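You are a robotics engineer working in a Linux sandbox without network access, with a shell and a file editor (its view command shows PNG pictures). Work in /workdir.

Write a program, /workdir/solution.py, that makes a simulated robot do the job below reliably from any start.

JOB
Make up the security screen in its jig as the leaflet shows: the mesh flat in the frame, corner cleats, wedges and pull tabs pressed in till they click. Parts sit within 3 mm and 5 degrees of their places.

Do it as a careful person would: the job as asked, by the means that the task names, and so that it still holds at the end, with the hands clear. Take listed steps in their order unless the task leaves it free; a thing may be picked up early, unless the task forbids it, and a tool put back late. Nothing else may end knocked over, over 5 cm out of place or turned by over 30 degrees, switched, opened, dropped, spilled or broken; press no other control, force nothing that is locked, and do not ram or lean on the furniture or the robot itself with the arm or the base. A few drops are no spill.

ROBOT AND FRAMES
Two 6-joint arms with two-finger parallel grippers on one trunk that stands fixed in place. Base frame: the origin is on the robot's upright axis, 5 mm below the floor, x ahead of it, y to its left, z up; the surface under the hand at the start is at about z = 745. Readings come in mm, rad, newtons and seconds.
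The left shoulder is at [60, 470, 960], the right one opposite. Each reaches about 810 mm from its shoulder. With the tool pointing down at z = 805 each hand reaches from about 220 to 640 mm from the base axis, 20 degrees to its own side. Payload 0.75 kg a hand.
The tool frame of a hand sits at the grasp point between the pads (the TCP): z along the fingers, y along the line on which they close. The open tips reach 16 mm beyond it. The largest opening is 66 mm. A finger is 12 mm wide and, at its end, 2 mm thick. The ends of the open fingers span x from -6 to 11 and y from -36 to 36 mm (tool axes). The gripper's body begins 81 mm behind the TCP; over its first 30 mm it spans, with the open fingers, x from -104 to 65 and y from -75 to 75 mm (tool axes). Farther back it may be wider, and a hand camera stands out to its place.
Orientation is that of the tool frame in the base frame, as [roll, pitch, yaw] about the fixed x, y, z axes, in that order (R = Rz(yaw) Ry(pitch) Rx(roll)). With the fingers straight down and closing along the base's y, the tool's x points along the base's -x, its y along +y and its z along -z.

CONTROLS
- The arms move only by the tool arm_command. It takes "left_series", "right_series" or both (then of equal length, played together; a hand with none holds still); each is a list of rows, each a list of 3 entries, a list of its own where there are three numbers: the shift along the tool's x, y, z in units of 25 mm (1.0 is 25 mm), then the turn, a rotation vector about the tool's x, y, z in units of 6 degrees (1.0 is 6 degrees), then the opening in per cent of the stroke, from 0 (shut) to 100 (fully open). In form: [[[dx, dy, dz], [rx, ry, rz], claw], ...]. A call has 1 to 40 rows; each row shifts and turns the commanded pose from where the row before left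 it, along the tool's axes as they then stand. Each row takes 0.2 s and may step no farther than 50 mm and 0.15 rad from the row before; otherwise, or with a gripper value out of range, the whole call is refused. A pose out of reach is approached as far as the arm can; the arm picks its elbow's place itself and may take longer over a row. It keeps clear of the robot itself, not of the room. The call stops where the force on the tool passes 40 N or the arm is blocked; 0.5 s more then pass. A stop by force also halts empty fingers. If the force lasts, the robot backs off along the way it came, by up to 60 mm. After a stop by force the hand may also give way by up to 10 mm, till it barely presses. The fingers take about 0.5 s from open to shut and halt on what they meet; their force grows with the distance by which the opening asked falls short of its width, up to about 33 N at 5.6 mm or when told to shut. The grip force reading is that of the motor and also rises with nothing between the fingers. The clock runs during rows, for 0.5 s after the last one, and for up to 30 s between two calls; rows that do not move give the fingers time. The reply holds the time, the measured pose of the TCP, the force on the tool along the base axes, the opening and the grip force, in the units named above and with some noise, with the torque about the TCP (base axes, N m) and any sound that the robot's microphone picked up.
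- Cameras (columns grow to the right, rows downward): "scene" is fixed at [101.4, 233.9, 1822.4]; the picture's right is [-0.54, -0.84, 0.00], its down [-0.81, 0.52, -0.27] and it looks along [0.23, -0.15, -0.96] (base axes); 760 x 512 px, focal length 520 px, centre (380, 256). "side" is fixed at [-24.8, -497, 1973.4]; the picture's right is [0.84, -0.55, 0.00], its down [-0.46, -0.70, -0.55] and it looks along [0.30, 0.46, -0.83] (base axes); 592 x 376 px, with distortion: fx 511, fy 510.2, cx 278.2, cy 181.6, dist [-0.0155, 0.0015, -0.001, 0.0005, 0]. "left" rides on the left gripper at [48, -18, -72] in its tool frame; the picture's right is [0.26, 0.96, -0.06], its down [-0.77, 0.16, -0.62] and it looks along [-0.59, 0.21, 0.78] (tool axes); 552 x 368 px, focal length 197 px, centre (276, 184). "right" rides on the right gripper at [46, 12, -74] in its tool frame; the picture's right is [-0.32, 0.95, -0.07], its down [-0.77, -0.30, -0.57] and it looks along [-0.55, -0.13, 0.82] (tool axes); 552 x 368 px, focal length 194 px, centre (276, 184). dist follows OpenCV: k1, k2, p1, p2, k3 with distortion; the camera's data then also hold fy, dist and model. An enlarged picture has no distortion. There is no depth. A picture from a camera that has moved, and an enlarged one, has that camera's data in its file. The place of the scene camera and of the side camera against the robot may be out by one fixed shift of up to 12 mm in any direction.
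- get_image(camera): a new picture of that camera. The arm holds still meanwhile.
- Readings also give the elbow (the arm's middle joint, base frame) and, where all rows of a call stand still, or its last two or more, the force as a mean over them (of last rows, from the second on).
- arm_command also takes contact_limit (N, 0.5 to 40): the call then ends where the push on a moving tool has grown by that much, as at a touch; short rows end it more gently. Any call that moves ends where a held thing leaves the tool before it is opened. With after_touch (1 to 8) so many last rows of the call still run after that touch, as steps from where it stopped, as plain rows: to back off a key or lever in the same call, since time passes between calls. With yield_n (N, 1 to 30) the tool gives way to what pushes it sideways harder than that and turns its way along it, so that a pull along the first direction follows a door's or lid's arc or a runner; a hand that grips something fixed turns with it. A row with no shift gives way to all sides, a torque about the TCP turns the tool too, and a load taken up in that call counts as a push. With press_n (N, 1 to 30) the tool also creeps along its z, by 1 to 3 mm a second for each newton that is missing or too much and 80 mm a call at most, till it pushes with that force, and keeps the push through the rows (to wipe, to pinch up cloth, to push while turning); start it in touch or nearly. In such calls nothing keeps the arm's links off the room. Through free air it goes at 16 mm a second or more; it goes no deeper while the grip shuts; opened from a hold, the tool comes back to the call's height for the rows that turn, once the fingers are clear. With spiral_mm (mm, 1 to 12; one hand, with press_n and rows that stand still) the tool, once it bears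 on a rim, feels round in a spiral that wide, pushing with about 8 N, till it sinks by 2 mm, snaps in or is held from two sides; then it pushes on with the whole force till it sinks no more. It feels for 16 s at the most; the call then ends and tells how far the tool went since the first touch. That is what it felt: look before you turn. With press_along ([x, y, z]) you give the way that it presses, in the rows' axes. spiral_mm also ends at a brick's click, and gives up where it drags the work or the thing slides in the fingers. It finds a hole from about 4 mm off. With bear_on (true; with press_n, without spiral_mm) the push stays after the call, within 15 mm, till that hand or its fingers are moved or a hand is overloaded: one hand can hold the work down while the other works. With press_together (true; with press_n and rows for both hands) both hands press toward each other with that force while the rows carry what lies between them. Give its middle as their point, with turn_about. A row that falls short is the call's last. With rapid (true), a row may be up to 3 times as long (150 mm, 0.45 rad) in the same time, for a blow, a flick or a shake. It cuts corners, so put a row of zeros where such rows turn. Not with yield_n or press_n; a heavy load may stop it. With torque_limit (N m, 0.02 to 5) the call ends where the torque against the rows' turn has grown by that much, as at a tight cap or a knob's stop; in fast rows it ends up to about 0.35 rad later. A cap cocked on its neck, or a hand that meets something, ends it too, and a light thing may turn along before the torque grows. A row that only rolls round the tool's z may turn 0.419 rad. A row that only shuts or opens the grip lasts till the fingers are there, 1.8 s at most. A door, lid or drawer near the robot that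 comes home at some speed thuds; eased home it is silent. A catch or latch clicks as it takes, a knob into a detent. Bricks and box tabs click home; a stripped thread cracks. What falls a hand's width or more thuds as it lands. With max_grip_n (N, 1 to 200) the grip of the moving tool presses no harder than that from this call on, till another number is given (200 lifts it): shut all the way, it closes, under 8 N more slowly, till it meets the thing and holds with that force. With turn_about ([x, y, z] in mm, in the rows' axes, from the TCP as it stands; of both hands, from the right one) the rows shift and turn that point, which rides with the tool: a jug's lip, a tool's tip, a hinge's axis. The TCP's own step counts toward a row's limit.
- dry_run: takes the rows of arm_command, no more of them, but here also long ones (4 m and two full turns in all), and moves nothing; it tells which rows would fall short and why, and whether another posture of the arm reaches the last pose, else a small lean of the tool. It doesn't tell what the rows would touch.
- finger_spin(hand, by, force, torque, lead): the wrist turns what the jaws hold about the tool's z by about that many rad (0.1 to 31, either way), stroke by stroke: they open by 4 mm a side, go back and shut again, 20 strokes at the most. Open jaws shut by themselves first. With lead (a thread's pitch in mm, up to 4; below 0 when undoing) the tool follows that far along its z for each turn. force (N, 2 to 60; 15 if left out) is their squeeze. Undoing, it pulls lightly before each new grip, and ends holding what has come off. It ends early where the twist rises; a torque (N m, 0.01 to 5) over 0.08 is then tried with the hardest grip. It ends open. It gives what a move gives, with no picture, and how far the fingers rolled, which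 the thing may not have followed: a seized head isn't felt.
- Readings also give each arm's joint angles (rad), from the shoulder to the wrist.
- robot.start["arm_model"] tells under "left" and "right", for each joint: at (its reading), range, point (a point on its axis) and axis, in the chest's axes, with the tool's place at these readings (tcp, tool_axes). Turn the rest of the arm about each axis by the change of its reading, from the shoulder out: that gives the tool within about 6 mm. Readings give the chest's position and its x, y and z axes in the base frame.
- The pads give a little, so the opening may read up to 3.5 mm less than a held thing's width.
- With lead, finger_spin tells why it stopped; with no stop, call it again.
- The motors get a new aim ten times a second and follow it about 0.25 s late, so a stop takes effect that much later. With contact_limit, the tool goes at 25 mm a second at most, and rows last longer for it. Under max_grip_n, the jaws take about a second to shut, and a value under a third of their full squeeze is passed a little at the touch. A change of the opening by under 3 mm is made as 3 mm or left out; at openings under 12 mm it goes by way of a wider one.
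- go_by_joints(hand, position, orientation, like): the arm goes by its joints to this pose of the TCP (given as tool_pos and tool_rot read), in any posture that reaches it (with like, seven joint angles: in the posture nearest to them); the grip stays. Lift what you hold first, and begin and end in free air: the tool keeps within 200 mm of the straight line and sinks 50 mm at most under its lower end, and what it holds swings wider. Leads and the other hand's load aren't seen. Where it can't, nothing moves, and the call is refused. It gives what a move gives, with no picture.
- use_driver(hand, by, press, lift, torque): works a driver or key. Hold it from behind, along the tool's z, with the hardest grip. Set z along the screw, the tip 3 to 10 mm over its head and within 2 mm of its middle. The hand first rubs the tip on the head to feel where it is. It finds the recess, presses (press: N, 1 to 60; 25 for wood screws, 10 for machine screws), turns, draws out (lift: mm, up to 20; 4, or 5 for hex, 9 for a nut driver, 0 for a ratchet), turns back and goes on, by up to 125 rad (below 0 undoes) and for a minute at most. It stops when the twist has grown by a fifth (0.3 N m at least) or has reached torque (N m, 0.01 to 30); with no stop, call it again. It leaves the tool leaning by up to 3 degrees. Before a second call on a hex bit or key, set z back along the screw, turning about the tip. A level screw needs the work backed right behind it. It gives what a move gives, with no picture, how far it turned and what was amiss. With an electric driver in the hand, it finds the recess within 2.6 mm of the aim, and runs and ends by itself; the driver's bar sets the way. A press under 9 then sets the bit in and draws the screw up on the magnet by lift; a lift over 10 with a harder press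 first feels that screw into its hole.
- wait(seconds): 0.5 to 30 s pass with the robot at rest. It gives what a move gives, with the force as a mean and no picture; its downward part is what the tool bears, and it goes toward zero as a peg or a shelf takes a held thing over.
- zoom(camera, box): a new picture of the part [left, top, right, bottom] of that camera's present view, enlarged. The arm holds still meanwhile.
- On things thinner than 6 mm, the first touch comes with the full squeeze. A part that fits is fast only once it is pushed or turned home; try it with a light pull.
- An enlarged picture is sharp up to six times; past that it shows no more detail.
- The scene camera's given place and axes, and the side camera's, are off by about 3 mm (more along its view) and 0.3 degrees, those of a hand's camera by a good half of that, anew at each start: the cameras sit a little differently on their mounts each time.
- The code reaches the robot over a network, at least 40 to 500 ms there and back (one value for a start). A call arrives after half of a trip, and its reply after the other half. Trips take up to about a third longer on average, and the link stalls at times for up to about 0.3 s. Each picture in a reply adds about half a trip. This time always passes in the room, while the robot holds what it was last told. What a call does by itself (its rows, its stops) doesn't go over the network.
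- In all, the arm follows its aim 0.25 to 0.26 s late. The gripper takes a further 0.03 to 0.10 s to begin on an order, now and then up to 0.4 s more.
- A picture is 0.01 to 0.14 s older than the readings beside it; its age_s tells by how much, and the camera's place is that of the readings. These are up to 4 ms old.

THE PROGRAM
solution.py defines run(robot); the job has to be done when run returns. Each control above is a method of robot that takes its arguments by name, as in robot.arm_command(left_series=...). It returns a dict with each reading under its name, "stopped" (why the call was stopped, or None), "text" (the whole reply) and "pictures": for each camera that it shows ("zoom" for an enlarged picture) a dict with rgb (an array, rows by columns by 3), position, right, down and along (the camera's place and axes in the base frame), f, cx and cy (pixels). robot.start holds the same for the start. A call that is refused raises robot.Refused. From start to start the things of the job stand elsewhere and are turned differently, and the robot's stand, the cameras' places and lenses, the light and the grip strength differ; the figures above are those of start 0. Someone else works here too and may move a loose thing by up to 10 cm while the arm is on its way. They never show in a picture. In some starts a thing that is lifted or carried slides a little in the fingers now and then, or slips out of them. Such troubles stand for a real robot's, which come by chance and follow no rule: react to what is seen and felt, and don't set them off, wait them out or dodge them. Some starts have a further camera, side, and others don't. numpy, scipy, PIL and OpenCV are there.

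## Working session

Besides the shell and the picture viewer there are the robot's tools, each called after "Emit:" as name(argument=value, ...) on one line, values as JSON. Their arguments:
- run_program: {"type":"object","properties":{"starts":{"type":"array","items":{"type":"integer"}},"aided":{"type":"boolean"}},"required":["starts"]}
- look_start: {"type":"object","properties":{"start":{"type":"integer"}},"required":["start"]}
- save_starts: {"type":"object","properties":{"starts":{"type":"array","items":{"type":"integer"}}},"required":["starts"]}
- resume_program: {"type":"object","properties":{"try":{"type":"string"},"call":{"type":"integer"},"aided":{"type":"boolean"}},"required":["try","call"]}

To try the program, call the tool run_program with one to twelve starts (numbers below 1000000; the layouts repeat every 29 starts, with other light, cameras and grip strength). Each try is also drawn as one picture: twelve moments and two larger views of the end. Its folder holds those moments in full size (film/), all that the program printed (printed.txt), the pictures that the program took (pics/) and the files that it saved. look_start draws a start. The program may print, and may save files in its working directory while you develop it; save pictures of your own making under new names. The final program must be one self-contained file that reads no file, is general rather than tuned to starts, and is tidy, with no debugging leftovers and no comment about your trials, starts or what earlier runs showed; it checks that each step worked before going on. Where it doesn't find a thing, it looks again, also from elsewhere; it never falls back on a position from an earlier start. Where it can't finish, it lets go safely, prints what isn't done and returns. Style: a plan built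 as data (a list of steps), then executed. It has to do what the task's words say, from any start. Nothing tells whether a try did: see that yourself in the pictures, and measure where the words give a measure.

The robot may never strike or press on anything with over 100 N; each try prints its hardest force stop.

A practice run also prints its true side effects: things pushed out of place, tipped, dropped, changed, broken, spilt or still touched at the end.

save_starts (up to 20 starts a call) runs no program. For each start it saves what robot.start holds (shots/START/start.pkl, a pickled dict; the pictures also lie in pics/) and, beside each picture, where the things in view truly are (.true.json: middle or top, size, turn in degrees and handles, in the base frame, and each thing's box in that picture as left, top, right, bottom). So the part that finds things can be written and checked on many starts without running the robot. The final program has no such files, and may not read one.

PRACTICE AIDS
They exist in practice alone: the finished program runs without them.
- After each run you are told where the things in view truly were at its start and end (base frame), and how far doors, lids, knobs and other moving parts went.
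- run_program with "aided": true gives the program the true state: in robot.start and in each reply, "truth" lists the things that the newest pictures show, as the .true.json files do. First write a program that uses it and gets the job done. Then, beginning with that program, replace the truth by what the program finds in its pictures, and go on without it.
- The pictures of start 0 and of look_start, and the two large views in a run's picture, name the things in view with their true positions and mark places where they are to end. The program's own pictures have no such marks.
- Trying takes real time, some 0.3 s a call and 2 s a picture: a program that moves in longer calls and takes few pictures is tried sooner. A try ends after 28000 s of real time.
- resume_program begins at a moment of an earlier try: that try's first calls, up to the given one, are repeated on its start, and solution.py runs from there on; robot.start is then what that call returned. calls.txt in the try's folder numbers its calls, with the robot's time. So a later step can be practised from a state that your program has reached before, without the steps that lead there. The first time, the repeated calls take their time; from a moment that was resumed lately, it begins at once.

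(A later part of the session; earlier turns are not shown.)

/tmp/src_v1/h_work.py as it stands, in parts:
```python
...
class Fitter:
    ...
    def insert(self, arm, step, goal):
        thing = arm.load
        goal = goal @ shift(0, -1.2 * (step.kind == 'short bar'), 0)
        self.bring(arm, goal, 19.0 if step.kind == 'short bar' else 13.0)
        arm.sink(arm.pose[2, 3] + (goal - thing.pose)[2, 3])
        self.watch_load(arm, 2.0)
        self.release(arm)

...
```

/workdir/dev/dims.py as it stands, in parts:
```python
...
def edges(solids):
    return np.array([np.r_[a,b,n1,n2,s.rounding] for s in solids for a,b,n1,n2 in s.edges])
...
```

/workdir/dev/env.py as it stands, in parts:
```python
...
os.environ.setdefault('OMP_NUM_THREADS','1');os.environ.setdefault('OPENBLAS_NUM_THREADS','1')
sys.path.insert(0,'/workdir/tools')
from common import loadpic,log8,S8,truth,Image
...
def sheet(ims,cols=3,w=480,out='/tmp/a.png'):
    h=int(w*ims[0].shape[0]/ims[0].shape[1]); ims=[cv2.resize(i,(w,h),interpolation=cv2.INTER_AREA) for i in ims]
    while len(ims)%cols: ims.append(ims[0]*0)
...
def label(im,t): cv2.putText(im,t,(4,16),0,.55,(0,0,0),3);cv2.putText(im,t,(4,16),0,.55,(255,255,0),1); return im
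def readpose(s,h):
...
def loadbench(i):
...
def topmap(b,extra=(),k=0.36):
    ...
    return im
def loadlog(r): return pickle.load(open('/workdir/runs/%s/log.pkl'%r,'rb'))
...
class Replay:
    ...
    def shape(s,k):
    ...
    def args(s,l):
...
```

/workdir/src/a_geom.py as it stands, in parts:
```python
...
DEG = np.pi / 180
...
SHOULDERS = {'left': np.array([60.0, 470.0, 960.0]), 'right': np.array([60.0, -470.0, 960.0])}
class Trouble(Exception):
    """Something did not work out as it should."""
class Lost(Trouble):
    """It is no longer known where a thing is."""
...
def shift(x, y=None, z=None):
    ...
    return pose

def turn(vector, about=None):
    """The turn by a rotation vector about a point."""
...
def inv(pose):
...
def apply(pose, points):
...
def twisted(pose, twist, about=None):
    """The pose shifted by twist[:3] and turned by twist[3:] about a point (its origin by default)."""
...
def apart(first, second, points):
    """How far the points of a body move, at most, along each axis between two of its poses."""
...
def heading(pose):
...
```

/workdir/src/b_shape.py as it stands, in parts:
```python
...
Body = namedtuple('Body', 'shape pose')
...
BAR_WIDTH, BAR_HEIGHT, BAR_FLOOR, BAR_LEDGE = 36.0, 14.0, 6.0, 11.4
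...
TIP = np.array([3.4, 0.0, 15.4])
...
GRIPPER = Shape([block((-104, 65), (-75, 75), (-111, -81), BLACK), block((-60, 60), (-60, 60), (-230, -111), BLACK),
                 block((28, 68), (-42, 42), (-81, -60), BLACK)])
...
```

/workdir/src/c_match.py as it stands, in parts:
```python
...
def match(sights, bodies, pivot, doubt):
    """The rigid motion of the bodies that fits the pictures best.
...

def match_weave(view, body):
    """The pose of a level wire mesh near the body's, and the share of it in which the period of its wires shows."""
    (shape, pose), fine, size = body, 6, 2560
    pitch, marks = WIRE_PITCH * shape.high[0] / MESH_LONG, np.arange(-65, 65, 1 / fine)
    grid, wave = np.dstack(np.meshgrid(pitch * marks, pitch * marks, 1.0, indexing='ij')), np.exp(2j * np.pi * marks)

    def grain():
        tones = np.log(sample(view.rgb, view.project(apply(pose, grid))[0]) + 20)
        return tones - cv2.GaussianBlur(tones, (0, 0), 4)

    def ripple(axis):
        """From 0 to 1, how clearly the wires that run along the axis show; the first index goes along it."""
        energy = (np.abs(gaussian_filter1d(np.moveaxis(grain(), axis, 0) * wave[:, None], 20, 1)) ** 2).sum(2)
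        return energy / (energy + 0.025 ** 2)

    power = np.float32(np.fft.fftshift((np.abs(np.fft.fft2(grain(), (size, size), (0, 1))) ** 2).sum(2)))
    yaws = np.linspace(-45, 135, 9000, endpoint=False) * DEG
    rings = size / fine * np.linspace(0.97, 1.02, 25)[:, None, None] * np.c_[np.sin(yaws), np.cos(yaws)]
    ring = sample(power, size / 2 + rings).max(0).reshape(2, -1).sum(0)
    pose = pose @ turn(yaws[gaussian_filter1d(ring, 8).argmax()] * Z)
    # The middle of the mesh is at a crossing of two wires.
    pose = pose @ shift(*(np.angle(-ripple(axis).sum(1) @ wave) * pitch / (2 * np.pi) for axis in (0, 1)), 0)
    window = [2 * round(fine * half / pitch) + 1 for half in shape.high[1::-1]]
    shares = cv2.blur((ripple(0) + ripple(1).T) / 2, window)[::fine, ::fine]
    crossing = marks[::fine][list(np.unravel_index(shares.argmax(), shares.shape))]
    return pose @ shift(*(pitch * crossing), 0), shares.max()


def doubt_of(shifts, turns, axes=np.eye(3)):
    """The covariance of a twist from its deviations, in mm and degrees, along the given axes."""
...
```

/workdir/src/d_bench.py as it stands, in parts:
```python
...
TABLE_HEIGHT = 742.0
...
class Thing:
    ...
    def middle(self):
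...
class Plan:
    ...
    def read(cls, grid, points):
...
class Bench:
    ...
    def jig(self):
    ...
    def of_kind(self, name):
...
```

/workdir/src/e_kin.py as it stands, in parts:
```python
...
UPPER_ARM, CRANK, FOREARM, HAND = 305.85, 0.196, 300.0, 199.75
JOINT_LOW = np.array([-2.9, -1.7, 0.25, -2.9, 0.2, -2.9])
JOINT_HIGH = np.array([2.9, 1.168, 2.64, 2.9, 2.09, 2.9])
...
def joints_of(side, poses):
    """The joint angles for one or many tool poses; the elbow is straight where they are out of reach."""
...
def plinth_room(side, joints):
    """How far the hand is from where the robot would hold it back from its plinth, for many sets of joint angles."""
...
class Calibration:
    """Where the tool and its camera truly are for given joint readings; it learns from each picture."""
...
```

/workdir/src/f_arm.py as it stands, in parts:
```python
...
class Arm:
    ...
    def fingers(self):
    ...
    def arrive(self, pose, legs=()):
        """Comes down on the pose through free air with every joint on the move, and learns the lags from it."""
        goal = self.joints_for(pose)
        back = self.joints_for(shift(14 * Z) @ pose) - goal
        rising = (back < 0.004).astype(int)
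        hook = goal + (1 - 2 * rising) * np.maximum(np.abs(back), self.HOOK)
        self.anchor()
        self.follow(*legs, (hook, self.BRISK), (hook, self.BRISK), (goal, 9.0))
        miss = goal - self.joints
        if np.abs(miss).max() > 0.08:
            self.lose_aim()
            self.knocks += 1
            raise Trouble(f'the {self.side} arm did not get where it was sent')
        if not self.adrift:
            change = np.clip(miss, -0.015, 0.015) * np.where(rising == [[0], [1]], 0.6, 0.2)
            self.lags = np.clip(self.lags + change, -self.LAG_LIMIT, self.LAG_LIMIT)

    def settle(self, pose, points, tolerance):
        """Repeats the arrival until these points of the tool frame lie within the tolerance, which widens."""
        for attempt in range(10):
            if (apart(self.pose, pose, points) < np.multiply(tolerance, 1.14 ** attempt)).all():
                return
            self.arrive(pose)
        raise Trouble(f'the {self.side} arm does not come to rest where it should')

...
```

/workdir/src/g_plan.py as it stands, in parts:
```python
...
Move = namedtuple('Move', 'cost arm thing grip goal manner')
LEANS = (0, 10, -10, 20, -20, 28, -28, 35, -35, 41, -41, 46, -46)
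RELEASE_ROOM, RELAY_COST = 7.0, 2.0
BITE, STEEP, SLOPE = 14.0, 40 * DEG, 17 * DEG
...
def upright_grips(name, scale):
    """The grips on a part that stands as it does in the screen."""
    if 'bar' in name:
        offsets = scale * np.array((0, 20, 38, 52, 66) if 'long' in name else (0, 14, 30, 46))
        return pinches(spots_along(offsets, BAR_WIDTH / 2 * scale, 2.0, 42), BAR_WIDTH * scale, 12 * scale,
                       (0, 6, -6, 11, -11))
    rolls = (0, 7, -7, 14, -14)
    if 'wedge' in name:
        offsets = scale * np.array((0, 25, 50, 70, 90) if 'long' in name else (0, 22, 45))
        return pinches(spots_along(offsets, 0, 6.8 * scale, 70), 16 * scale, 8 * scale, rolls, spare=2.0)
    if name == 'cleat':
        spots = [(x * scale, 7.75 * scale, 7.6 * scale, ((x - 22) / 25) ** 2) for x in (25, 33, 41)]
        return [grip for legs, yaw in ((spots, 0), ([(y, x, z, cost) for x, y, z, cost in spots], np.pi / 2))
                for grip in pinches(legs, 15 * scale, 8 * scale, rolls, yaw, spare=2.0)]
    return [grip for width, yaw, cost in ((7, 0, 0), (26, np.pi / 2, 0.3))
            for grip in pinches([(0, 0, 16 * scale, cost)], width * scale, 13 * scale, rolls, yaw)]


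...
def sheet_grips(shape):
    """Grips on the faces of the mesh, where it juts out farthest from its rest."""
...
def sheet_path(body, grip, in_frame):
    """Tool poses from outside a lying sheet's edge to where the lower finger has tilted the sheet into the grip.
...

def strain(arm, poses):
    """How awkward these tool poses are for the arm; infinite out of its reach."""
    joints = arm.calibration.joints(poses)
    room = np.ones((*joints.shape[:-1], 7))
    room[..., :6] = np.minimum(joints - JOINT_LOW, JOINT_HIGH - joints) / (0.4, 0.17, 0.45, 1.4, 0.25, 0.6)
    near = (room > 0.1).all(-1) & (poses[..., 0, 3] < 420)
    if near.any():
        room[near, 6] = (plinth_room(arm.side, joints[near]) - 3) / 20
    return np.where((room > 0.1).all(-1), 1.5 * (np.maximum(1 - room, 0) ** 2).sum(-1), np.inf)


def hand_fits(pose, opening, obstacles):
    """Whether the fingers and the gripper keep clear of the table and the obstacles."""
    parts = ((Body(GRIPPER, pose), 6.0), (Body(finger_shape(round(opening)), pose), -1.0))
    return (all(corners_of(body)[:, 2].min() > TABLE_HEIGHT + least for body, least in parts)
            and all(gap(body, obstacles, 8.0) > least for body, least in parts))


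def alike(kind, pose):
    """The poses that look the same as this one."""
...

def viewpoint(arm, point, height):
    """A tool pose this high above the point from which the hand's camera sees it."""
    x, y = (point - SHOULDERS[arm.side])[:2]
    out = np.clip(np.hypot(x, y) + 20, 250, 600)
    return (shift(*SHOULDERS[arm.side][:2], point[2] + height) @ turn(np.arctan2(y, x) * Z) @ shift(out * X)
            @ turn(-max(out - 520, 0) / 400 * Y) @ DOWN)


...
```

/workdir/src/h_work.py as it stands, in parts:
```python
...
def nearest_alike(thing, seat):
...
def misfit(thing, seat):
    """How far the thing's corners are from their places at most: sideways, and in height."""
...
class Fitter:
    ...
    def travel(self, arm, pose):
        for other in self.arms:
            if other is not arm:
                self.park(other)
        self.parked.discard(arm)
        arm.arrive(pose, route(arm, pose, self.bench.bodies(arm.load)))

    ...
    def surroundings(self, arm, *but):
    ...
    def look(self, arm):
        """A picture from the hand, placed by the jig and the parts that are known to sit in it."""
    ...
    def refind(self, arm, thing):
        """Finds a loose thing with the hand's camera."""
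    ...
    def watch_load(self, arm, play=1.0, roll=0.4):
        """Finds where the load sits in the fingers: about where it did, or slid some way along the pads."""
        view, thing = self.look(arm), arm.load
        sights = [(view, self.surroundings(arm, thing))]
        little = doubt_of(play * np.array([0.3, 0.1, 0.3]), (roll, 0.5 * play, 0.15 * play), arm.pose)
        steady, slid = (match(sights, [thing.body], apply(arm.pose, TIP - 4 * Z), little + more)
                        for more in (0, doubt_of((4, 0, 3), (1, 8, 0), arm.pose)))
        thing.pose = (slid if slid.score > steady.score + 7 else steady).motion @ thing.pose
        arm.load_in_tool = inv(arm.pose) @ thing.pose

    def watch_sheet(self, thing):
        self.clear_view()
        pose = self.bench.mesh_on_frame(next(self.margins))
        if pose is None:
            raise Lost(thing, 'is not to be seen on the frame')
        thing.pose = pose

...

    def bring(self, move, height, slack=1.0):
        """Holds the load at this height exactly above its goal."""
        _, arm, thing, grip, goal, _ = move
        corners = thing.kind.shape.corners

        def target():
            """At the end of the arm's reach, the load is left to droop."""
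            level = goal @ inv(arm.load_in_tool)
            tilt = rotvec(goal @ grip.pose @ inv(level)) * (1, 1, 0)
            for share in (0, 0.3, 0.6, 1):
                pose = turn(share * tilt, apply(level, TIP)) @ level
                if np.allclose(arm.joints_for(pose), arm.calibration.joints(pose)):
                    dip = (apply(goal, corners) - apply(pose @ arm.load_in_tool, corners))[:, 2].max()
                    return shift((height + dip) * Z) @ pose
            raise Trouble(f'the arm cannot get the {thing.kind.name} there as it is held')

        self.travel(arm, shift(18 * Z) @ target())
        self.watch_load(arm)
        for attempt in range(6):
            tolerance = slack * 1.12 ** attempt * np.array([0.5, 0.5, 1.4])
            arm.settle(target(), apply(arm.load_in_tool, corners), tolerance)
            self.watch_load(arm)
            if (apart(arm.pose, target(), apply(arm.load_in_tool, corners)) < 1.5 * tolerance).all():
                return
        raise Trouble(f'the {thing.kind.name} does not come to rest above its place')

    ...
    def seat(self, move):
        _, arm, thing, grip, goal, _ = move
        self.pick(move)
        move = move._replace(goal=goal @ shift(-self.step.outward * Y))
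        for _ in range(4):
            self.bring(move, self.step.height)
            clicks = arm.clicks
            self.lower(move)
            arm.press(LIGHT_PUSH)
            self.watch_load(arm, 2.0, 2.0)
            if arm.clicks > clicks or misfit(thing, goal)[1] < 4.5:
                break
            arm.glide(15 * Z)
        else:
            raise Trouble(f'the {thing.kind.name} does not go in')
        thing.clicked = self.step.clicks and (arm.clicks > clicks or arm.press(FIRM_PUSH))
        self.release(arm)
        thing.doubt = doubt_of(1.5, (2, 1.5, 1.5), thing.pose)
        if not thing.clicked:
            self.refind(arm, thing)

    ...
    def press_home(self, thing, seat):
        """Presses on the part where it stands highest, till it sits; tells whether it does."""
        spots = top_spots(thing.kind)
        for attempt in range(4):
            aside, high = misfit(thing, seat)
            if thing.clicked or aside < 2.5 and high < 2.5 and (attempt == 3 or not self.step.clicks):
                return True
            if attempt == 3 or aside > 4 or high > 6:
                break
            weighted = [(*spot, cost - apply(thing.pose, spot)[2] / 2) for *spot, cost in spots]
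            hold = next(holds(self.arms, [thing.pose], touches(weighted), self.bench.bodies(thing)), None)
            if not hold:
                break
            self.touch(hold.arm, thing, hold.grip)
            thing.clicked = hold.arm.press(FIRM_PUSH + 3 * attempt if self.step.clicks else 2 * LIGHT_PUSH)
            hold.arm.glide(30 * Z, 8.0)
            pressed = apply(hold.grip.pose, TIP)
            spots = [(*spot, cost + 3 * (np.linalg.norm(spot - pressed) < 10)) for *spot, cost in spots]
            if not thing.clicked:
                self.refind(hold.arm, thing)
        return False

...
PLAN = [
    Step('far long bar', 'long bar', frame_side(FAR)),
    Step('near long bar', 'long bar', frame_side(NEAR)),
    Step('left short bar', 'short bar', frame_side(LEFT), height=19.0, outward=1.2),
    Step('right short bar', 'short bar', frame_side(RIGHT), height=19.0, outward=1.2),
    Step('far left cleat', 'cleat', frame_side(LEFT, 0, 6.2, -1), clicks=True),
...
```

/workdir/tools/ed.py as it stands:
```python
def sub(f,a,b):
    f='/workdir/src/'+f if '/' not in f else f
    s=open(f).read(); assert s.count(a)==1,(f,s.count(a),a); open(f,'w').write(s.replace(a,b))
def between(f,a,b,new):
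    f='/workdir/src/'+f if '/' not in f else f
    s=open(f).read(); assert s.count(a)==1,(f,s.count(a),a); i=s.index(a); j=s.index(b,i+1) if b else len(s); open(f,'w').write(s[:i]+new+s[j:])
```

```bash
cd /workdir && cat > /tmp/s3.py <<'E'
exec(open('/workdir/dev/env.py').read())
np.set_printoptions(precision=3)
L=loadlog('018_start5')
for l in L:
    if l[0]=='call' and 541<=l[1]<=553 and l[2]=='arm_command': print(l[1],joints_of('left',readpose(l[4],'left')),l[4]['left_force'],l[4]['time'],len(l[3]['left_series']))
    if l[0]=='call' and l[1]==549: print(l[4]['text'])
m=[]
for r in sorted(glob.glob('/workdir/runs/01[2-68]*/log.pkl')):
    q=[(round(joints_of(h,readpose(l[4],h))[2],3),l[1]) for l in pickle.load(open(r,'rb')) if l[0]=='call' and l[2]=='arm_command' and isinstance(l[4],dict) for h in SHOULDERS]
    print(r.split('/')[-2],[float(x[0]) for x in sorted(q)[:4]])
E
python3 /tmp/s3.py
```

```text
541 [-1.031  0.967  0.923  0.48   1.006  2.02 ] [-0.1, -0.6, 2.9] 1001.1 20
543 [-1.025  1.007  0.912  0.488  0.982  2.01 ] [0.1, -0.8, 1.7] 1003.6 5
544 [-1.032  1.014  0.901  0.494  0.982  2.01 ] [0.8, -1.6, 4.4] 1005.6 6
545 [-1.022  1.009  0.906  0.491  0.974  2.016] [-0.2, -1.3, 1.9] 1007.6 6
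546 [-1.027  1.011  0.906  0.492  0.986  2.011] [-1.1, 0.2, 2.7] 1009.6 6
547 [-1.024  1.023  0.882  0.488  0.995  2.024] [0.3, -0.9, 2.2] 1011.6 6
548 [-1.027  1.004  0.908  0.496  0.977  2.006] [-0.3, -1.4, 2.1] 1013.5 6
549 [-1.025  1.008  0.911  0.491  0.979  2.018] [-5.4, 7.5, 5.8] 1015.5 6
time: 1015.5
left_tool_pos: [449.7, -21.4, 791.7]
left_tool_rot: [-3.107, -0.497, -0.138]
left_force: [-5.4, 7.5, 5.8]
left_torque: [0.0, 0.15, -0.11]
left_grip_width: 13.2
left_gripper_force: 33.7
left_joint angles: [1.026, 1.009, 0.0, 0.909, -0.492, 0.981, -2.018]
left_elbow: [208.0, 225.8, 1069.2]
right_tool_pos: [189.0, -665.1, 1031.5]
right_tool_rot: [3.124, 0.044, 2.191]
right_force: [2.3, -2.4, 1.8]
right_torque: [-0.08, 0.01, 0.05]
right_grip_width: 21.2
right_gripper_force: 0.1
right_joint angles: [-1.004, -0.438, 0.0, 2.096, 0.019, 1.443, -0.056]
right_elbow: [20.9, -408.0, 1256.9]
left joints allow a turn about the tool's z of: [1.047, -5.061]
chest position: [-0.2, -0.2, 959.8]
chest axes: [[1.0, 0.0, 0.0001], [0.0, 1.0, 0.0], [-0.0001, 0.0, 1.0]]
550 [-1.028  1.023  0.882  0.488  0.998  2.013] [-7.1, 9.2, 9.1] 1017.5 6
551 [-1.027  1.023  0.882  0.488  0.989  2.019] [0.6, -2.6, 3.9] 1019.5 6
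552 [-1.026  1.027  0.875  0.486  0.992  2.018] [-0.5, 0.8, 3.1] 1021.5 6
553 [-1.024  0.994  0.896  0.475  1.008  2.033] [2.3, -3.9, -4.5] 1023.2 4
012_start0 [1.012, 1.012, 1.012, 1.012]
012_start1 [0.694, 0.775, 0.777, 0.782]
012_start3 [0.868, 0.93, 0.931, 0.934]
013_start0 [0.746, 0.792, 0.795, 0.797]
014_start1 [0.196, 0.534, 0.534, 0.539]
016_start0 [0.751, 0.803, 0.804, 0.809]
016_start3 [0.583, 0.585, 0.597, 0.61]
016_start9 [0.684, 0.71, 0.72, 0.729]
018_start0 [0.744, 0.745, 0.747, 0.748]
018_start11 [0.678, 0.68, 0.681, 0.694]
018_start12 [0.519, 0.537, 0.545, 0.548]
018_start14 [0.661, 0.671, 0.674, 0.685]
018_start4 [0.56, 0.616, 0.616, 0.667]
018_start5 [0.597, 0.602, 0.606, 0.609]
018_start7 [0.674, 0.707, 0.712, 0.719]
018_start9 [0.675, 0.683, 0.688, 0.688]
```

```bash
cd /workdir && cat > /tmp/c1.py <<'E'
exec(open('/workdir/dev/env.py').read())
np.set_printoptions(precision=1)
for i in (0,4,5,9,11,12,14):
    R=Replay('018_start%d'%i); st=None; n=0
    A,T,fp,s,F=pickle.loads([l for l in R.L if l[0]=='state'][0][1])
    for l in R.L:
        if l[0]=='note' and l[1].startswith('STEP'): k=int(l[1].split()[1]); st=PLAN[k]
        if l[0]=='call': c=l
        if l[0]=='match' and l[1]=='refind.learn' and 'pick' not in c[5] and 'inspect' not in c[5]:
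            sights,bodies,pivot,doubt=R.args(l); sh=bodies[0].shape; seat=F['jig']@shift((s-1)*st.place[:3,3])@st.place; mid=apply(seat,sh.middle)
            tr=min((t for t in c[4]['truth'] if st.kind.split()[-1] in t['name']),key=lambda t:np.linalg.norm(t['centre']-mid))
            sc=[match(sights,[Body(sh,seat@d)],mid,doubt_of(0.7,(0.5,0.2,0.2),seat)) for d in (np.eye(4),shift(0,0,-3),shift(0,0,-7),turn(.035*Y,sh.low),turn(-.035*Y,sh.high))]
            g=[apart(m.motion@seat@d,seat@d,sh.corners)[2] for m,d in zip(sc,(np.eye(4),shift(0,0,-3),shift(0,0,-7),turn(.035*Y,sh.low),turn(-.035*Y,sh.high)))]
            print(i,c[1],k,'t%d'%tr['tilt'],int(tr['foot_top_z'][1]),'free %.0f/%d'%(l[6],l[3]),'h %.1f'%apart(twisted(bodies[0].pose,l[4],pivot),seat,sh.corners)[2],np.array([m.score-l[6] for m in sc]).round(),np.array(g))
E
python3 /tmp/c1.py
```

```text
0 69 0 t0 771 free 123/241 h 0.6 [  -2.  -18. -119.  -37.  -46.] [0.3 2.2 0.6 2.  2.4]
0 94 1 t0 771 free 144/261 h 0.8 [ -1. -17. -88. -55. -40.] [0.3 2.4 0.2 3.  2.7]
0 116 2 t0 771 free 113/211 h 0.9 [ -1. -14. -93. -32. -24.] [0.1 2.1 0.1 2.6 1.9]
0 141 3 t0 771 free 177/275 h 0.8 [   1.  -10. -136.  -34.  -31.] [0.2 2.2 1.4 2.9 2.1]
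0 170 4 t2 781 free 47/77 h 3.0 [-10. -24. -35. -16. -16.] [0.9 0.5 0.6 1.2 1.2]
0 212 5 t3 781 free 63/104 h 1.8 [-12. -24. -60.  -1. -24.] [0.8 2.2 2.2 1.3 1.3]
4 87 0 t0 762 free 93/190 h 8.5 [ -3. -21. -91. -42. -30.] [0.4 1.9 0.2 0.8 2.2]
4 198 0 t0 762 free 167/260 h 2.5 [  -8.  -11. -137. -109.  -38.] [0.8 2.  0.7 0.5 2.1]
4 223 1 t0 762 free 136/249 h 1.3 [ -1. -16. -99. -45. -33.] [0.2 2.1 0.5 2.7 2.5]
4 248 2 t0 762 free 85/185 h 2.1 [  -3.  -15. -109.  -21.  -21.] [0.3 1.8 0.2 1.7 1.7]
4 321 3 t0 762 free 67/169 h 3.8 [  0. -15. -91. -20. -18.] [0.3 1.7 0.8 0.3 1.5]
4 333 3 t0 762 free 97/173 h 0.6 [  0.  -4. -71. -27. -17.] [0.4 1.5 1.5 2.2 1. ]
4 364 4 t4 773 free 56/96 h 1.2 [ -1.  -3. -22.  -6.  -5.] [0.3 0.9 1.1 0.3 0.3]
4 443 6 t3 772 free 63/100 h 1.9 [ -4. -40. -48. -10. -27.] [1.  1.2 0.9 1.3 1.2]
4 490 7 t4 773 free 42/68 h 0.2 [  1.  -8. -17.  16.  -4.] [0.2 1.3 0.5 0.1 0.3]
5 120 0 t0 764 free 138/229 h 1.4 [  -9.  -13. -108.  -43. -108.] [0.8 2.7 2.4 2.7 1.4]
5 170 1 t0 764 free 132/247 h 0.6 [  -3.  -12. -120.  -44.  -56.] [0.5 2.2 0.6 2.6 1.9]
5 208 2 t0 764 free 97/194 h 3.2 [   5.   -6. -109.  -15.  -13.] [0.1 1.8 0.6 1.4 1.8]
5 221 2 t0 764 free 57/117 h 2.8 [ -4. -21. -71. -18. -26.] [0.2 1.2 0.3 0.9 1.2]
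5 232 2 t0 764 free 41/82 h 3.4 [ -6. -14. -41. -12. -17.] [0.5 0.6 0.1 0.4 0.5]
5 244 2 t0 764 free 28/55 h 5.9 [ -7.  -7. -19.  -6. -14.] [0.3 0.2 0.  0.1 0.2]
5 267 2 t0 764 free 91/177 h 2.4 [ -1. -15. -86. -19. -28.] [0.1 1.7 0.4 1.6 1.9]
5 381 3 t0 764 free 106/196 h 1.5 [   4.    2. -100.   -9.  -19.] [0.6 1.7 1.  1.2 2.2]
5 436 4 t4 774 free 49/76 h 1.4 [ -2. -14. -33.  -6.  -7.] [0.3 1.  0.9 0.6 0.5]
9 71 0 t0 764 free 147/265 h 0.8 [  -2.  -16. -142.  -55.  -52.] [0.3 2.4 1.  2.3 2.4]
9 95 1 t0 764 free 159/276 h 1.7 [  -1.  -18. -164.  -51.  -61.] [0.4 2.6 0.6 3.2 3.7]
9 119 2 t0 764 free 140/246 h 0.7 [  -1.  -14. -108.  -35.  -29.] [0.3 2.1 0.7 3.  2.3]
9 143 3 t0 764 free 175/284 h 0.9 [   3.   -5. -128.  -51.  -53.] [0.6 1.9 1.  2.5 2.2]
9 234 5 t4 775 free 66/105 h 1.5 [-14. -17. -50. -14. -22.] [0.1 1.7 0.5 0.2 0.2]
9 248 5 t4 775 free 41/61 h 1.3 [ -6. -15. -29.  -5. -14.] [0.1 1.  1.1 0.7 0.3]
9 292 6 t4 775 free 48/85 h 2.0 [-12. -31. -28.  -9. -22.] [0.7 0.5 0.7 1.  0.6]
11 180 0 t0 762 free 107/228 h 7.4 [ -10.  -26. -123.  -58.  -41.] [0.3 2.2 0.7 2.1 2.6]
11 205 0 t0 762 free 116/205 h 0.8 [ -1. -10. -96. -96. -46.] [0.2 2.5 0.1 0.5 2.2]
11 229 1 t0 762 free 137/255 h 0.7 [ -1. -15. -92. -52. -37.] [0.2 2.3 0.2 2.2 2.8]
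11 275 2 t0 762 free 92/200 h 1.6 [   2.  -12. -106.  -25.  -22.] [0.2 2.2 0.7 1.9 1.9]
11 364 3 t0 762 free 94/202 h 1.8 [  -8.  -20. -104.  -33.  -44.] [0.2 2.1 1.5 1.2 0.8]
11 407 4 t3 772 free 56/102 h 2.3 [  7.   7. -16.   2.  10.] [0.5 1.  0.8 0.5 0.5]
11 454 5 t11 780 free 18/60 h 8.9 [-18. -19. -19. -13. -15.] [0.1 1.3 0.1 0.6 0.2]
11 485 5 t3 772 free 75/114 h 1.2 [  6.  -6. -34.  -1.  -1.] [0.3 1.5 0.9 0.3 0.1]
12 63 0 t0 762 free 121/239 h 2.4 [  -0.  -23. -100.  -89.  -35.] [0.6 1.6 0.7 1.3 1.7]
12 85 1 t0 762 free 152/268 h 0.6 [  2.  14. -43. -22. -22.] [0.4 1.9 4.7 3.1 3. ]
12 117 2 t0 762 free 121/219 h 0.3 [  -2.  -18. -111.  -34.  -39.] [0.2 2.3 0.6 2.2 2.3]
12 180 3 t0 762 free 106/202 h 0.5 [  10.   -7. -102.  -23.  -21.] [0.4 2.2 0.9 2.3 2.6]
12 281 6 t3 773 free 79/119 h 0.5 [ 15. -19. -59.   9. -18.] [0.5 1.9 1.5 0.3 0.5]
12 326 7 t4 773 free 87/133 h 1.6 [ -4.  -9. -46.  -1. -10.] [0.7 1.6 1.1 0.2 0.1]
14 190 0 t0 762 free 155/274 h 2.6 [  -7.   -7. -112.  -32.  -65.] [1.3 1.8 1.2 2.3 4.3]
14 201 0 t0 762 free 149/258 h 1.5 [  -1.   -6. -161.  -46.  -57.] [0.9 2.  0.7 1.6 1.8]
14 239 1 t0 762 free 111/222 h 0.7 [   0.  -13. -108.  -38.  -39.] [0.3 2.4 0.7 1.9 1.8]
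14 262 2 t0 762 free 59/152 h 1.5 [  9. -11. -78. -15. -20.] [0.4 1.8 1.4 1.5 0.7]
14 303 3 t0 762 free 110/218 h 2.1 [ -6. -11. -98. -26. -32.] [0.8 1.8 1.2 1.9 2.1]
14 332 4 t3 772 free 57/90 h 0.7 [ -1. -16. -38.  -3.  -4.] [0.3 1.5 1.3 0.6 1. ]
14 377 5 t4 772 free 97/151 h 1.5 [ -5. -50. -75. -15. -36.] [0.6 2.3 1.2 1.2 1. ]
```

```bash
cd /workdir && cat > /tmp/e1.py <<'E'
import sys; sys.path.insert(0,'/workdir/tools')
from ed import *
sub('c_match.py','def match_weave(','''def best_guess(sights, shape, pivot, guesses):
    """Matches each guess of (pose, doubt, head start); gives the pose that fits best and the share of its edges."""
    trials = [(match(sights, [Body(shape, pose)], pivot, doubt), pose, start) for pose, doubt, start in guesses]
    found, pose, _ = max(trials, key=lambda trial: trial[0].score + trial[2])
    return found.motion @ pose, found.share


def match_weave(''')
between('h_work.py','''        steady, slid = (match(''','''        arm.load_in_tool = inv(arm.pose) @ thing.pose''','''        guesses = [(thing.pose, little, 7), (thing.pose, little + doubt_of((4, 0, 3), (1, 8, 0), arm.pose), 0)]
        thing.pose = best_guess(sights, thing.kind.shape, apply(arm.pose, TIP - 4 * Z), guesses)[0]
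''')
sub('h_work.py','''    def watch_sheet(self, thing):''','''    def review(self, arm, thing, seat):
        """Finds a part that has been put in: in its seat, unless the picture speaks against that."""
        guesses = [(nearest_alike(thing, seat), doubt_of(0.7, (0.5, 0.2, 0.2), seat), 11),
                   (thing.pose, doubt_of(2.0, (2.5, 1.5, 1.5), seat), 0)]
        sights = [(self.look(arm), self.surroundings(arm, thing))]
        thing.pose, share = best_guess(sights, thing.kind.shape, thing.middle, guesses)
        if share < 0.35:
            raise Lost(thing, 'is not where it was put')

    def watch_sheet(self, thing):''')
sub('h_work.py','''        if not thing.clicked:
            self.refind(arm, thing)''','''        if not thing.clicked:
            self.review(arm, thing, goal)''')
sub('h_work.py','self.refind(hold.arm, thing)','self.review(hold.arm, thing, seat)')
between('h_work.py','''    def bring(self, move, height, slack=1.0):''','''        raise Trouble(f'the {thing.kind.name} does not come to rest''','''    def bring(self, move, height, slack=1.0):
        """Holds the load at this height exactly above its goal."""
        _, arm, thing, *_ = move
        self.travel(arm, shift((height + 18) * Z) @ attitude(move) @ inv(arm.load_in_tool))
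        self.watch_load(arm)
        for attempt in range(8):
            place, tolerance = shift(height * Z) @ attitude(move), slack * 1.12 ** attempt * np.array([0.5, 0.5, 1.4])
            arm.settle(place @ inv(arm.load_in_tool), apply(arm.load_in_tool, thing.kind.shape.corners), tolerance)
            self.watch_load(arm)
            if (apart(thing.pose, place, thing.kind.shape.corners) < 1.5 * tolerance).all():
                return
''')
sub('h_work.py','''            if arm.clicks > clicks or misfit(thing, goal)[1] < 4.5:
''','''            sunk = (thing.middle - apply(goal, thing.kind.shape.middle))[2] < 4.5
            if arm.clicks > clicks or sunk or arm.tip[2] < apply(goal @ grip.pose, TIP)[2]:
''')
between('g_plan.py','def strain(arm, poses):','def hand_fits(','''def strain(arm, poses):
    """How awkward these tool poses are for the arm; infinite out of its reach, or with the gripper on the table."""
    joints = arm.calibration.joints(poses)
    room = np.ones((*joints.shape[:-1], 7))
    room[..., :6] = np.minimum(joints - JOINT_LOW, JOINT_HIGH - joints) / (0.4, 0.17, 0.45, 1.4, 0.25, 0.6)
    room[..., 6] = (poses[..., 2, :3] @ GRIPPER.corners.T).min(-1) + poses[..., 2, 3] > TABLE_HEIGHT + 6
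    near = (room > 0.1).all(-1) & (poses[..., 0, 3] < 420)
    if near.any():
        room[near, 6] = (plinth_room(arm.side, joints[near]) - 3) / 20
    room = np.clip(room, 0.1, 1)
    return np.where((room > 0.1).all(-1), ((1 - room) ** 2 * (0.8 + 0.4 / room)).sum(-1), np.inf)


''')
sub('g_plan.py','''def viewpoint(arm''','''def attitude(move):
    """The goal of the load, tilted as little as the arm's reach asks for, given how it now sits in the fingers."""
    _, arm, thing, grip, goal, _ = move
    tip, corners = apply(goal @ inv(arm.load_in_tool), TIP), apply(goal, thing.kind.shape.corners)
    angles, axes = np.linspace(-2.5, 2.5, 15) ** 3 * DEG, turn(heading(goal) * Z)[:3, :2]
    tilts = np.array([turn(axes @ pair, tip) for pair in itertools.product(angles, angles)])
    tilts = tilts[strain(arm, tilts @ goal @ inv(arm.load_in_tool)) < strain(arm, goal @ grip.pose) + 2]
    if not len(tilts):
        raise Trouble(f'the arm cannot get the {thing.kind.name} there as it is held')
    tilt = min(tilts, key=lambda tilt: np.ptp((apply(tilt, corners) - corners)[:, 2]))
    return shift((corners - apply(tilt, corners))[:, 2].max() * Z) @ tilt @ goal


def viewpoint(arm''')
sub('g_plan.py',"(0, 20, 38, 52, 66) if","(0, 20, 38, 52, 64, 75) if")
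sub('g_plan.py',"(0, 6, -6, 11, -11))","(0, 6, -6, 11, -11, 15, -15))")
sub('g_plan.py',"41, -41, 46, -46)\nREL","41, -41, 46, -46, 50, -50)\nREL")
sub('h_work.py','''        self.parked.discard(arm)
''','''        arm.adrift |= arm in self.parked  # A stop of the other arm resets this one's command as well.
        self.parked.discard(arm)
''')
sub('f_arm.py','''-self.LAG_LIMIT, self.LAG_LIMIT)
''','''-self.LAG_LIMIT, self.LAG_LIMIT)
            self.adrift = (np.abs(self.lags) == self.LAG_LIMIT).any()
''')
sub('f_arm.py',"for attempt in range(10):","for attempt in range(16):")
E
python3 /tmp/e1.py; (python3 dev/t_plan.py 0 1 3 4 5 7 & python3 dev/t_plan.py 8 9 10 11 12 14; wait)
```

```text
0 LB:l LB:l SB:l SB:l C:l C:l C:l C:l M:r[76. -0.]95.0y+1 LW:r_l LW:r SW:r SW:r_l T:r^l T:r_r 18s
1 LB:l4 LB:l3 SB:l SB:l^r C:l C:r C:l C:l M:XXX LW:r_l LW:r SW:r SW:r_l T:l T:l_l_r 14s
3 LB:l LB:l SB:l SB:l C:l C:l C:l C:l M:r[73.  4.]69.0y-1 LW:r LW:r SW:r SW:r_l T:l T:l 7s
4 LB:l3 LB:l SB:l SB:l~l^r C:l C:r C:r C:l M:r[74. -0.]89.0y+1 LW:r3 LW:r SW:r SW:r_l T:l T:l^r 11s
5 LB:l_r LB:l_r SB:l SB:l^r C:r4 C:r C:r C:l M:r[74. -0.]84.0y+1 LW:r LW:r SW:r SW:r T:l_r T:l^r 14s
8 LB:l3 LB:l SB:l SB:l^r C:l C:l_r C:l C:l M:r[ 81. -21.]78.0y+1 LW:r_l LW:r SW:r SW:r_l_l_l_l_l_ T:l T:r 69s
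9 LB:l LB:l SB:l SB:l C:l C:l4 C:l C:l M:r[ 83. -21.]78.0y+1 LW:r_l LW:r4 SW:r SW:r_l T:l T:l^l 12s
7 LB:l^r5 LB:l~l SB:l SB:l^r C:l C:l_r C:l_r C:l M:r[ 83. -21.]70.0y+1 LW:r3 LW:r SW:r SW:r_l T:l T:r_r 23s
10 LB:l_r LB:l SB:l SB:l^r C:l4 C:r C:r C:l M:XXX LW:r LW:r SW:r SW:r T:r T:l_r 8s
11 LB:l3 LB:l SB:l SB:l^r C:l C:r C:r C:l M:r[78. -0.]91.0y+1 LW:r5 LW:r SW:r SW: T:l4 T:l_r 9s
12 LB:l LB:l SB:l SB:l^r C:l C:r C:l C:l M:r[ 80. -20.]77.0y+1 LW:r LW:r7 SW:r SW:r_l T:l T:r_r 10s
14 LB:l^r LB:l SB:l SB:l^r C:l C:r C:r C:l M:r[80. -0.]83.0y+1 LW:r LW:r SW:r SW:r T:r^r T:l_l_r 13s
```

```bash
cd /workdir && cat > /tmp/p1.py <<'E'
exec(open('/workdir/dev/env.py').read())
class A:
    def __init__(s,side): s.side=side; s.calibration=Calibration(side,np.eye(4))
arm=A('right'); ims=[]
for i in (0,1,3,4,5,7,8,9,10,11,12,14):
    b=loadbench(i); th=b.of_kind('mesh')[0]; print(i,th.middle.round(),round(heading(th.pose)/DEG)%180)
    if i not in(1,10): continue
    ims.append(label(topmap(b),str(i))); seat=b.jig@shift(0,0,BAR_LEDGE*b.scale); sh=th.kind.shape
    for g,goal in itertools.product(sheet_grips(sh),alike(th.kind,seat)):
        P=np.array([sheet_path(th.body,g,False),sheet_path(Body(sh,goal),g,True)]); c=[strain(arm,p) for p in P]
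        if c[1].max()<np.inf:
            q=joints_of('right',P[0]); room=(np.minimum(q-JOINT_LOW,JOINT_HIGH-q)).min(0); d=np.linalg.norm(P[0][:,:3,3]-HAND*P[0][:,:3,2]-SHOULDERS['right'],axis=1).max()
            if d<620: print('  ',apply(inv(seat)@goal@g.pose,TIP)[:2].round(),round(np.degrees(np.arctan2(*(th.pose@g.pose)[1::-1,2]))),round((goal@g.pose)[2,1]),'%.1f %.1f'%(c[0].max(),c[1].max()),room,round(d),[int(hand_fits(p,g.opening,b.bodies(th))) for p in P[0]])
sheet(ims,2,504)
E
python3 /tmp/p1.py
```

```text
0 [ 522. -190.  769.] 100
1 [ 602. -197.  770.] 60
   [71. -0.] 60 1 0.1 0.3 [2.74 0.37 0.84 0.95 0.44 1.85] 439 [1, 1, 0, 0, 0]
   [72.  4.] 42 1 1.0 0.1 [2.66 0.43 0.67 0.43 0.22 1.59] 409 [1, 1, 0, 0, 0]
   [74.  8.] 25 1 inf 0.7 [ 2.55  0.44  0.6  -0.11  0.12  1.37] 396 [1, 1, 0, 0, 0]
   [72. 27.] 42 1 0.8 0.1 [2.69 0.4  0.74 0.5  0.23 1.65] 426 [1, 1, 0, 0, 0]
   [74. 31.] 25 1 inf 0.5 [ 2.6   0.41  0.66 -0.05  0.09  1.4 ] 410 [1, 1, 0, 0, 0]
   [ 71. -23.] 60 1 0.2 0.0 [2.7  0.4  0.76 0.89 0.42 1.79] 422 [1, 1, 0, 0, 0]
   [ 72. -18.] 42 1 1.3 0.1 [2.62 0.46 0.6  0.36 0.23 1.55] 393 [1, 1, 0, 0, 0]
   [ 72. -18.] 42 -1 1.4 3.1 [2.6  0.46 0.59 0.34 0.23 0.77] 390 [1, 1, 0, 0, 0]
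   [ 74. -15.] 25 1 inf 0.9 [ 2.51  0.47  0.54 -0.18  0.15  1.34] 381 [1, 1, 0, 0, 0]
   [ 74. -15.] 25 -1 inf 1.2 [ 2.49  0.47  0.54 -0.2   0.15  1.29] 381 [1, 1, 0, 0, 0]
   [72. 50.] 42 1 0.6 0.2 [2.73 0.37 0.82 0.56 0.23 1.7 ] 443 [1, 1, 0, 0, 0]
   [ 71. -45.] 60 1 0.3 0.0 [2.67 0.43 0.69 0.82 0.4  1.73] 405 [0, 1, 0, 0, 0]
   [ 71. -45.] 60 -1 0.3 1.7 [2.65 0.44 0.66 0.8  0.39 0.55] 400 [0, 1, 0, 0, 0]
   [ 72. -50.] 78 1 0.0 1.6 [2.72 0.33 0.9  1.25 0.63 1.93] 444 [1, 1, 0, 0, 0]
   [ 72. -50.] 78 -1 0.1 1.7 [2.72 0.34 0.87 1.24 0.62 0.41] 438 [1, 1, 0, 0, 0]
   [ 72. -41.] 42 1 1.7 0.2 [2.57 0.48 0.54 0.3  0.24 1.5 ] 378 [0, 1, 0, 0, 0]
   [ 72. -41.] 42 -1 1.9 1.1 [2.56 0.49 0.52 0.27 0.23 0.87] 375 [0, 1, 0, 0, 0]
   [ 74. -37.] 25 1 inf 1.1 [ 2.46  0.5   0.48 -0.24  0.18  1.32] 368 [0, 1, 0, 0, 0]
   [ 74. -37.] 25 -1 inf 1.2 [ 2.44  0.5   0.48 -0.22  0.18  1.35] 368 [0, 1, 0, 0, 0]
   [-77. -43.] -12 -1 inf 0.6 [2.03 0.05 0.77 1.26 0.63 2.29] 556 [1, 0, 0, 0, 0]
   [ 72. -43.] -30 1 0.2 1.2 [2.06 0.29 0.95 1.32 0.69 0.39] 453 [0, 1, 0, 0, 0]
   [ 72. -43.] -30 -1 0.0 0.1 [2.05 0.28 0.99 1.33 0.7  1.99] 459 [0, 1, 0, 0, 0]
   [ 68. -43.] -12 1 0.2 0.9 [2.12 0.4  0.73 0.92 0.46 0.49] 413 [0, 1, 0, 0, 0]
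   [ 68. -43.] -12 -1 0.2 0.9 [2.11 0.39 0.75 0.94 0.46 1.8 ] 418 [0, 1, 0, 0, 0]
   [ 77. -43.] -48 1 inf 1.6 [2.05 0.15 1.09 1.61 0.64 0.37] 509 [1, 1, 0, 0, 0]
   [ 77. -43.] -48 -1 inf 0.0 [2.05 0.13 1.05 1.61 0.64 2.13] 516 [1, 1, 0, 0, 0]
   [ 62. -48.] 20 1 inf 3.0 [ 2.36  0.49  0.51 -0.02  0.18  1.1 ] 373 [0, 1, 0, 0, 0]
   [ 62. -48.] 20 -1 inf 3.5 [2.34 0.49 0.51 0.   0.19 1.42] 375 [0, 1, 0, 0, 0]
3 [ 533. -167.  769.] 115
4 [ 612. -209.  769.] 64
5 [ 585. -472.  769.] 70
7 [ 591. -325.  770.] 91
8 [ 660. -268.  770.] 71
9 [ 561. -184.  770.] 103
10 [ 571. -422.  769.] 116
   [74.  0.] -64 1 0.1 0.0 [2.26 0.23 1.14 1.67 0.61 0.45] 493 [1, 1, 1, 1, 0]
   [74.  0.] -64 -1 0.0 0.3 [2.26 0.21 1.15 1.67 0.6  2.1 ] 499 [1, 1, 1, 1, 0]
   [75. -4.] -46 1 0.1 0.0 [2.25 0.34 0.89 1.4  0.73 0.46] 437 [1, 1, 1, 1, 1]
   [75. -4.] -46 -1 0.0 0.3 [2.25 0.33 0.92 1.4  0.73 1.96] 443 [1, 1, 1, 1, 1]
   [75.  4.] -82 1 0.7 0.1 [2.29 0.07 0.83 1.85 0.33 0.48] 547 [1, 1, 1, 1, 0]
   [75.  4.] -82 -1 1.1 0.2 [2.3  0.05 0.79 1.84 0.32 2.18] 553 [1, 1, 1, 1, 0]
   [75.  4.] 98 -1 inf 0.2 [ 2.54 -0.35 -0.05  1.73  0.09  0.07] 618 [1, 1, 1, 1, 1]
   [77.  8.] -99 1 inf 0.7 [ 2.34 -0.16  0.35  1.93  0.02  0.39] 593 [1, 1, 1, 0, 0]
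   [77.  8.] 81 1 inf 0.7 [ 2.51 -0.05  0.6   1.7   0.46  2.36] 574 [1, 1, 1, 1, 1]
   [77.  8.] -99 -1 inf 0.8 [ 2.35 -0.21  0.26  1.9  -0.    2.13] 599 [1, 1, 1, 0, 0]
   [77.  8.] 81 -1 inf 0.8 [ 2.51 -0.02  0.66  1.7   0.47  0.26] 568 [1, 1, 1, 1, 1]
   [74. 23.] -64 1 0.0 0.0 [2.25 0.28 1.02 1.67 0.62 0.51] 470 [1, 1, 1, 1, 1]
   [74. 23.] -64 -1 0.0 0.5 [2.25 0.27 1.05 1.67 0.62 2.02] 477 [1, 1, 1, 1, 0]
   [75. 19.] -46 1 0.0 0.2 [2.24 0.39 0.78 1.39 0.71 0.54] 413 [1, 1, 1, 1, 1]
   [75. 19.] -46 -1 0.0 0.5 [2.24 0.38 0.81 1.39 0.72 1.9 ] 420 [1, 1, 1, 1, 1]
   [75. 28.] -82 1 0.1 0.1 [2.28 0.14 0.99 1.87 0.37 0.54] 525 [1, 1, 1, 1, 0]
   [75. 28.] -82 -1 0.1 0.4 [2.29 0.12 0.95 1.86 0.37 2.1 ] 531 [1, 1, 1, 0, 0]
   [77. 31.] -99 1 inf 0.6 [ 2.34 -0.04  0.62  1.99  0.1   0.53] 571 [1, 1, 1, 0, 0]
   [77. 31.] 81 1 inf 0.6 [ 2.54 -0.15  0.4   1.68  0.45  2.46] 590 [1, 1, 1, 1, 1]
   [77. 31.] -99 -1 inf 0.6 [ 2.34 -0.06  0.57  1.98  0.09  2.07] 577 [1, 1, 1, 0, 0]
   [77. 31.] 81 -1 inf 0.6 [ 2.54 -0.11  0.49  1.68  0.46  0.18] 584 [1, 1, 1, 1, 1]
   [ 74. -23.] -64 1 0.2 0.0 [2.26 0.17 1.05 1.67 0.59 0.38] 515 [1, 1, 1, 1, 0]
   [ 74. -23.] -64 -1 0.0 0.2 [2.27 0.15 1.01 1.67 0.58 2.17] 522 [1, 1, 1, 1, 0]
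   [ 75. -28.] -46 1 0.2 0.0 [2.26 0.3  1.   1.41 0.75 0.39] 460 [1, 1, 1, 1, 0]
   [ 75. -28.] -46 -1 0.0 0.2 [2.26 0.28 1.03 1.42 0.76 2.03] 466 [1, 1, 1, 0, 0]
   [ 75. -19.] -82 1 inf 0.1 [ 2.3  -0.02  0.64  1.82  0.29  0.4 ] 570 [1, 1, 1, 1, 0]
   [ 75. -19.] 98 1 inf 0.1 [ 2.52 -0.35 -0.05  1.74  0.07  2.33] 607 [1, 1, 1, 1, 1]
   [ 75. -19.] -82 -1 inf 0.1 [ 2.3  -0.04  0.58  1.81  0.27  2.26] 576 [1, 1, 1, 1, 0]
   [ 75. -19.] 98 -1 inf 0.1 [ 2.51 -0.23  0.18  1.79  0.12  0.2 ] 602 [1, 1, 1, 1, 1]
   [ 77. -31.] -29 1 0.1 0.6 [2.3  0.37 0.77 1.05 0.52 0.46] 420 [1, 1, 0, 0, 0]
   [ 77. -31.] -29 -1 0.1 0.4 [2.29 0.36 0.8  1.07 0.52 1.84] 426 [1, 1, 1, 0, 0]
   [ 77. -15.] -99 1 inf 0.8 [ 2.35 -0.35 -0.05  1.81 -0.09  0.17] 616 [1, 1, 1, 1, 0]
   [ 77. -15.] 81 1 2.2 0.8 [2.48 0.03 0.74 1.72 0.46 2.28] 558 [1, 1, 1, 1, 1]
   [ 77. -15.] 81 -1 1.1 0.9 [2.48 0.05 0.8  1.72 0.47 0.33] 552 [1, 1, 1, 1, 1]
   [74. 47.] -64 1 0.0 0.0 [2.24 0.33 0.91 1.67 0.64 0.57] 448 [1, 0, 1, 1, 1]
   [74. 47.] -64 -1 0.0 1.0 [2.24 0.31 0.94 1.67 0.64 1.96] 454 [1, 0, 1, 1, 0]
   [75. 43.] -46 1 0.0 2.3 [2.23 0.43 0.68 1.38 0.7  0.61] 391 [1, 0, 1, 1, 1]
   [75. 43.] -46 -1 0.0 1.3 [2.23 0.42 0.71 1.38 0.7  1.83] 397 [1, 0, 1, 1, 1]
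   [75. 51.] -82 1 0.0 0.1 [2.27 0.19 1.13 1.88 0.41 0.59] 503 [1, 0, 1, 1, 0]
   [75. 51.] -82 -1 0.0 0.8 [2.28 0.18 1.09 1.88 0.4  2.02] 509 [1, 1, 1, 1, 0]
   [ 74. -47.] -64 1 0.4 0.0 [2.27 0.1  0.9  1.67 0.56 0.31] 538 [0, 1, 1, 1, 0]
   [ 74. -47.] -64 -1 0.5 0.1 [2.27 0.08 0.85 1.67 0.56 2.26] 545 [0, 1, 1, 1, 0]
   [ 75. -51.] -46 1 0.4 0.0 [2.27 0.24 1.12 1.42 0.77 0.31] 483 [1, 1, 1, 1, 0]
   [ 75. -51.] -46 -1 0.0 0.1 [2.27 0.23 1.15 1.43 0.78 2.1 ] 490 [1, 1, 1, 1, 0]
   [ 75. -43.] -82 1 inf 0.2 [ 2.3  -0.14  0.37  1.79  0.22  0.26] 592 [0, 1, 1, 1, 1]
   [ 75. -43.] 98 1 inf 0.2 [ 2.49 -0.14  0.38  1.83  0.14  2.24] 592 [1, 1, 1, 1, 1]
   [ 75. -43.] -82 -1 inf 0.2 [ 2.31 -0.19  0.26  1.77  0.2   2.35] 598 [0, 1, 1, 1, 1]
   [ 75. -43.] 98 -1 inf 0.2 [ 2.48 -0.1   0.46  1.85  0.16  0.35] 586 [1, 1, 1, 1, 1]
   [ 77. -39.] 81 1 0.3 1.0 [2.45 0.09 0.87 1.74 0.46 2.22] 543 [1, 1, 1, 1, 1]
   [ 77. -39.] 81 -1 0.2 1.1 [2.44 0.11 0.91 1.74 0.47 0.4 ] 537 [1, 1, 1, 1, 1]
   [-75. -45.] 26 1 2.8 1.6 [2.83 0.51 0.25 0.21 0.38 1.37] 301 [0, 0, 0, 0, 0]
   [-75. -45.] 26 -1 3.2 0.0 [2.81 0.51 0.24 0.19 0.39 1.13] 298 [0, 0, 0, 0, 0]
   [-79. -45.] 44 1 0.4 0.9 [2.75 0.46 0.37 0.73 0.46 1.49] 327 [0, 0, 0, 0, 0]
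   [-79. -45.] 44 -1 0.4 0.3 [2.77 0.47 0.35 0.71 0.46 0.88] 322 [0, 0, 0, 0, 0]
   [-70. -45.] 8 1 inf 1.7 [ 2.66  0.54  0.21 -0.14  0.37  1.28] 293 [0, 0, 1, 1, 0]
   [-70. -45.] 8 -1 inf 0.3 [ 2.63  0.54  0.21 -0.11  0.37  1.34] 294 [0, 0, 1, 1, 0]
   [ 75. -45.] 26 1 0.4 0.2 [2.52 0.44 0.58 0.72 0.38 1.63] 382 [1, 1, 0, 0, 0]
   [ 75. -45.] 26 -1 0.4 0.2 [2.53 0.44 0.56 0.7  0.38 0.67] 377 [1, 1, 0, 0, 0]
   [ 70. -45.] 44 1 0.0 1.6 [2.44 0.38 0.78 1.17 0.59 1.86] 419 [1, 1, 0, 0, 0]
   [ 70. -45.] 44 -1 0.0 1.4 [2.45 0.39 0.75 1.16 0.58 0.5 ] 413 [1, 1, 0, 0, 0]
   [ 79. -45.] 8 1 2.9 0.1 [2.66 0.45 0.46 0.18 0.26 1.43] 357 [1, 1, 0, 0, 0]
   [ 79. -45.] 8 -1 3.4 0.0 [2.68 0.45 0.45 0.16 0.25 1.  ] 355 [1, 1, 0, 0, 0]
   [ 64. -50.] 76 1 0.0 2.5 [2.44 0.19 1.08 1.69 0.56 2.13] 511 [1, 1, 1, 1, 1]
   [ 64. -50.] 76 -1 0.1 2.8 [2.43 0.2  1.12 1.69 0.57 0.44] 504 [1, 1, 1, 1, 1]
11 [ 575. -220.  769.] 78
12 [ 579. -310.  770.] 107
14 [ 496. -437.  769.] 91
```

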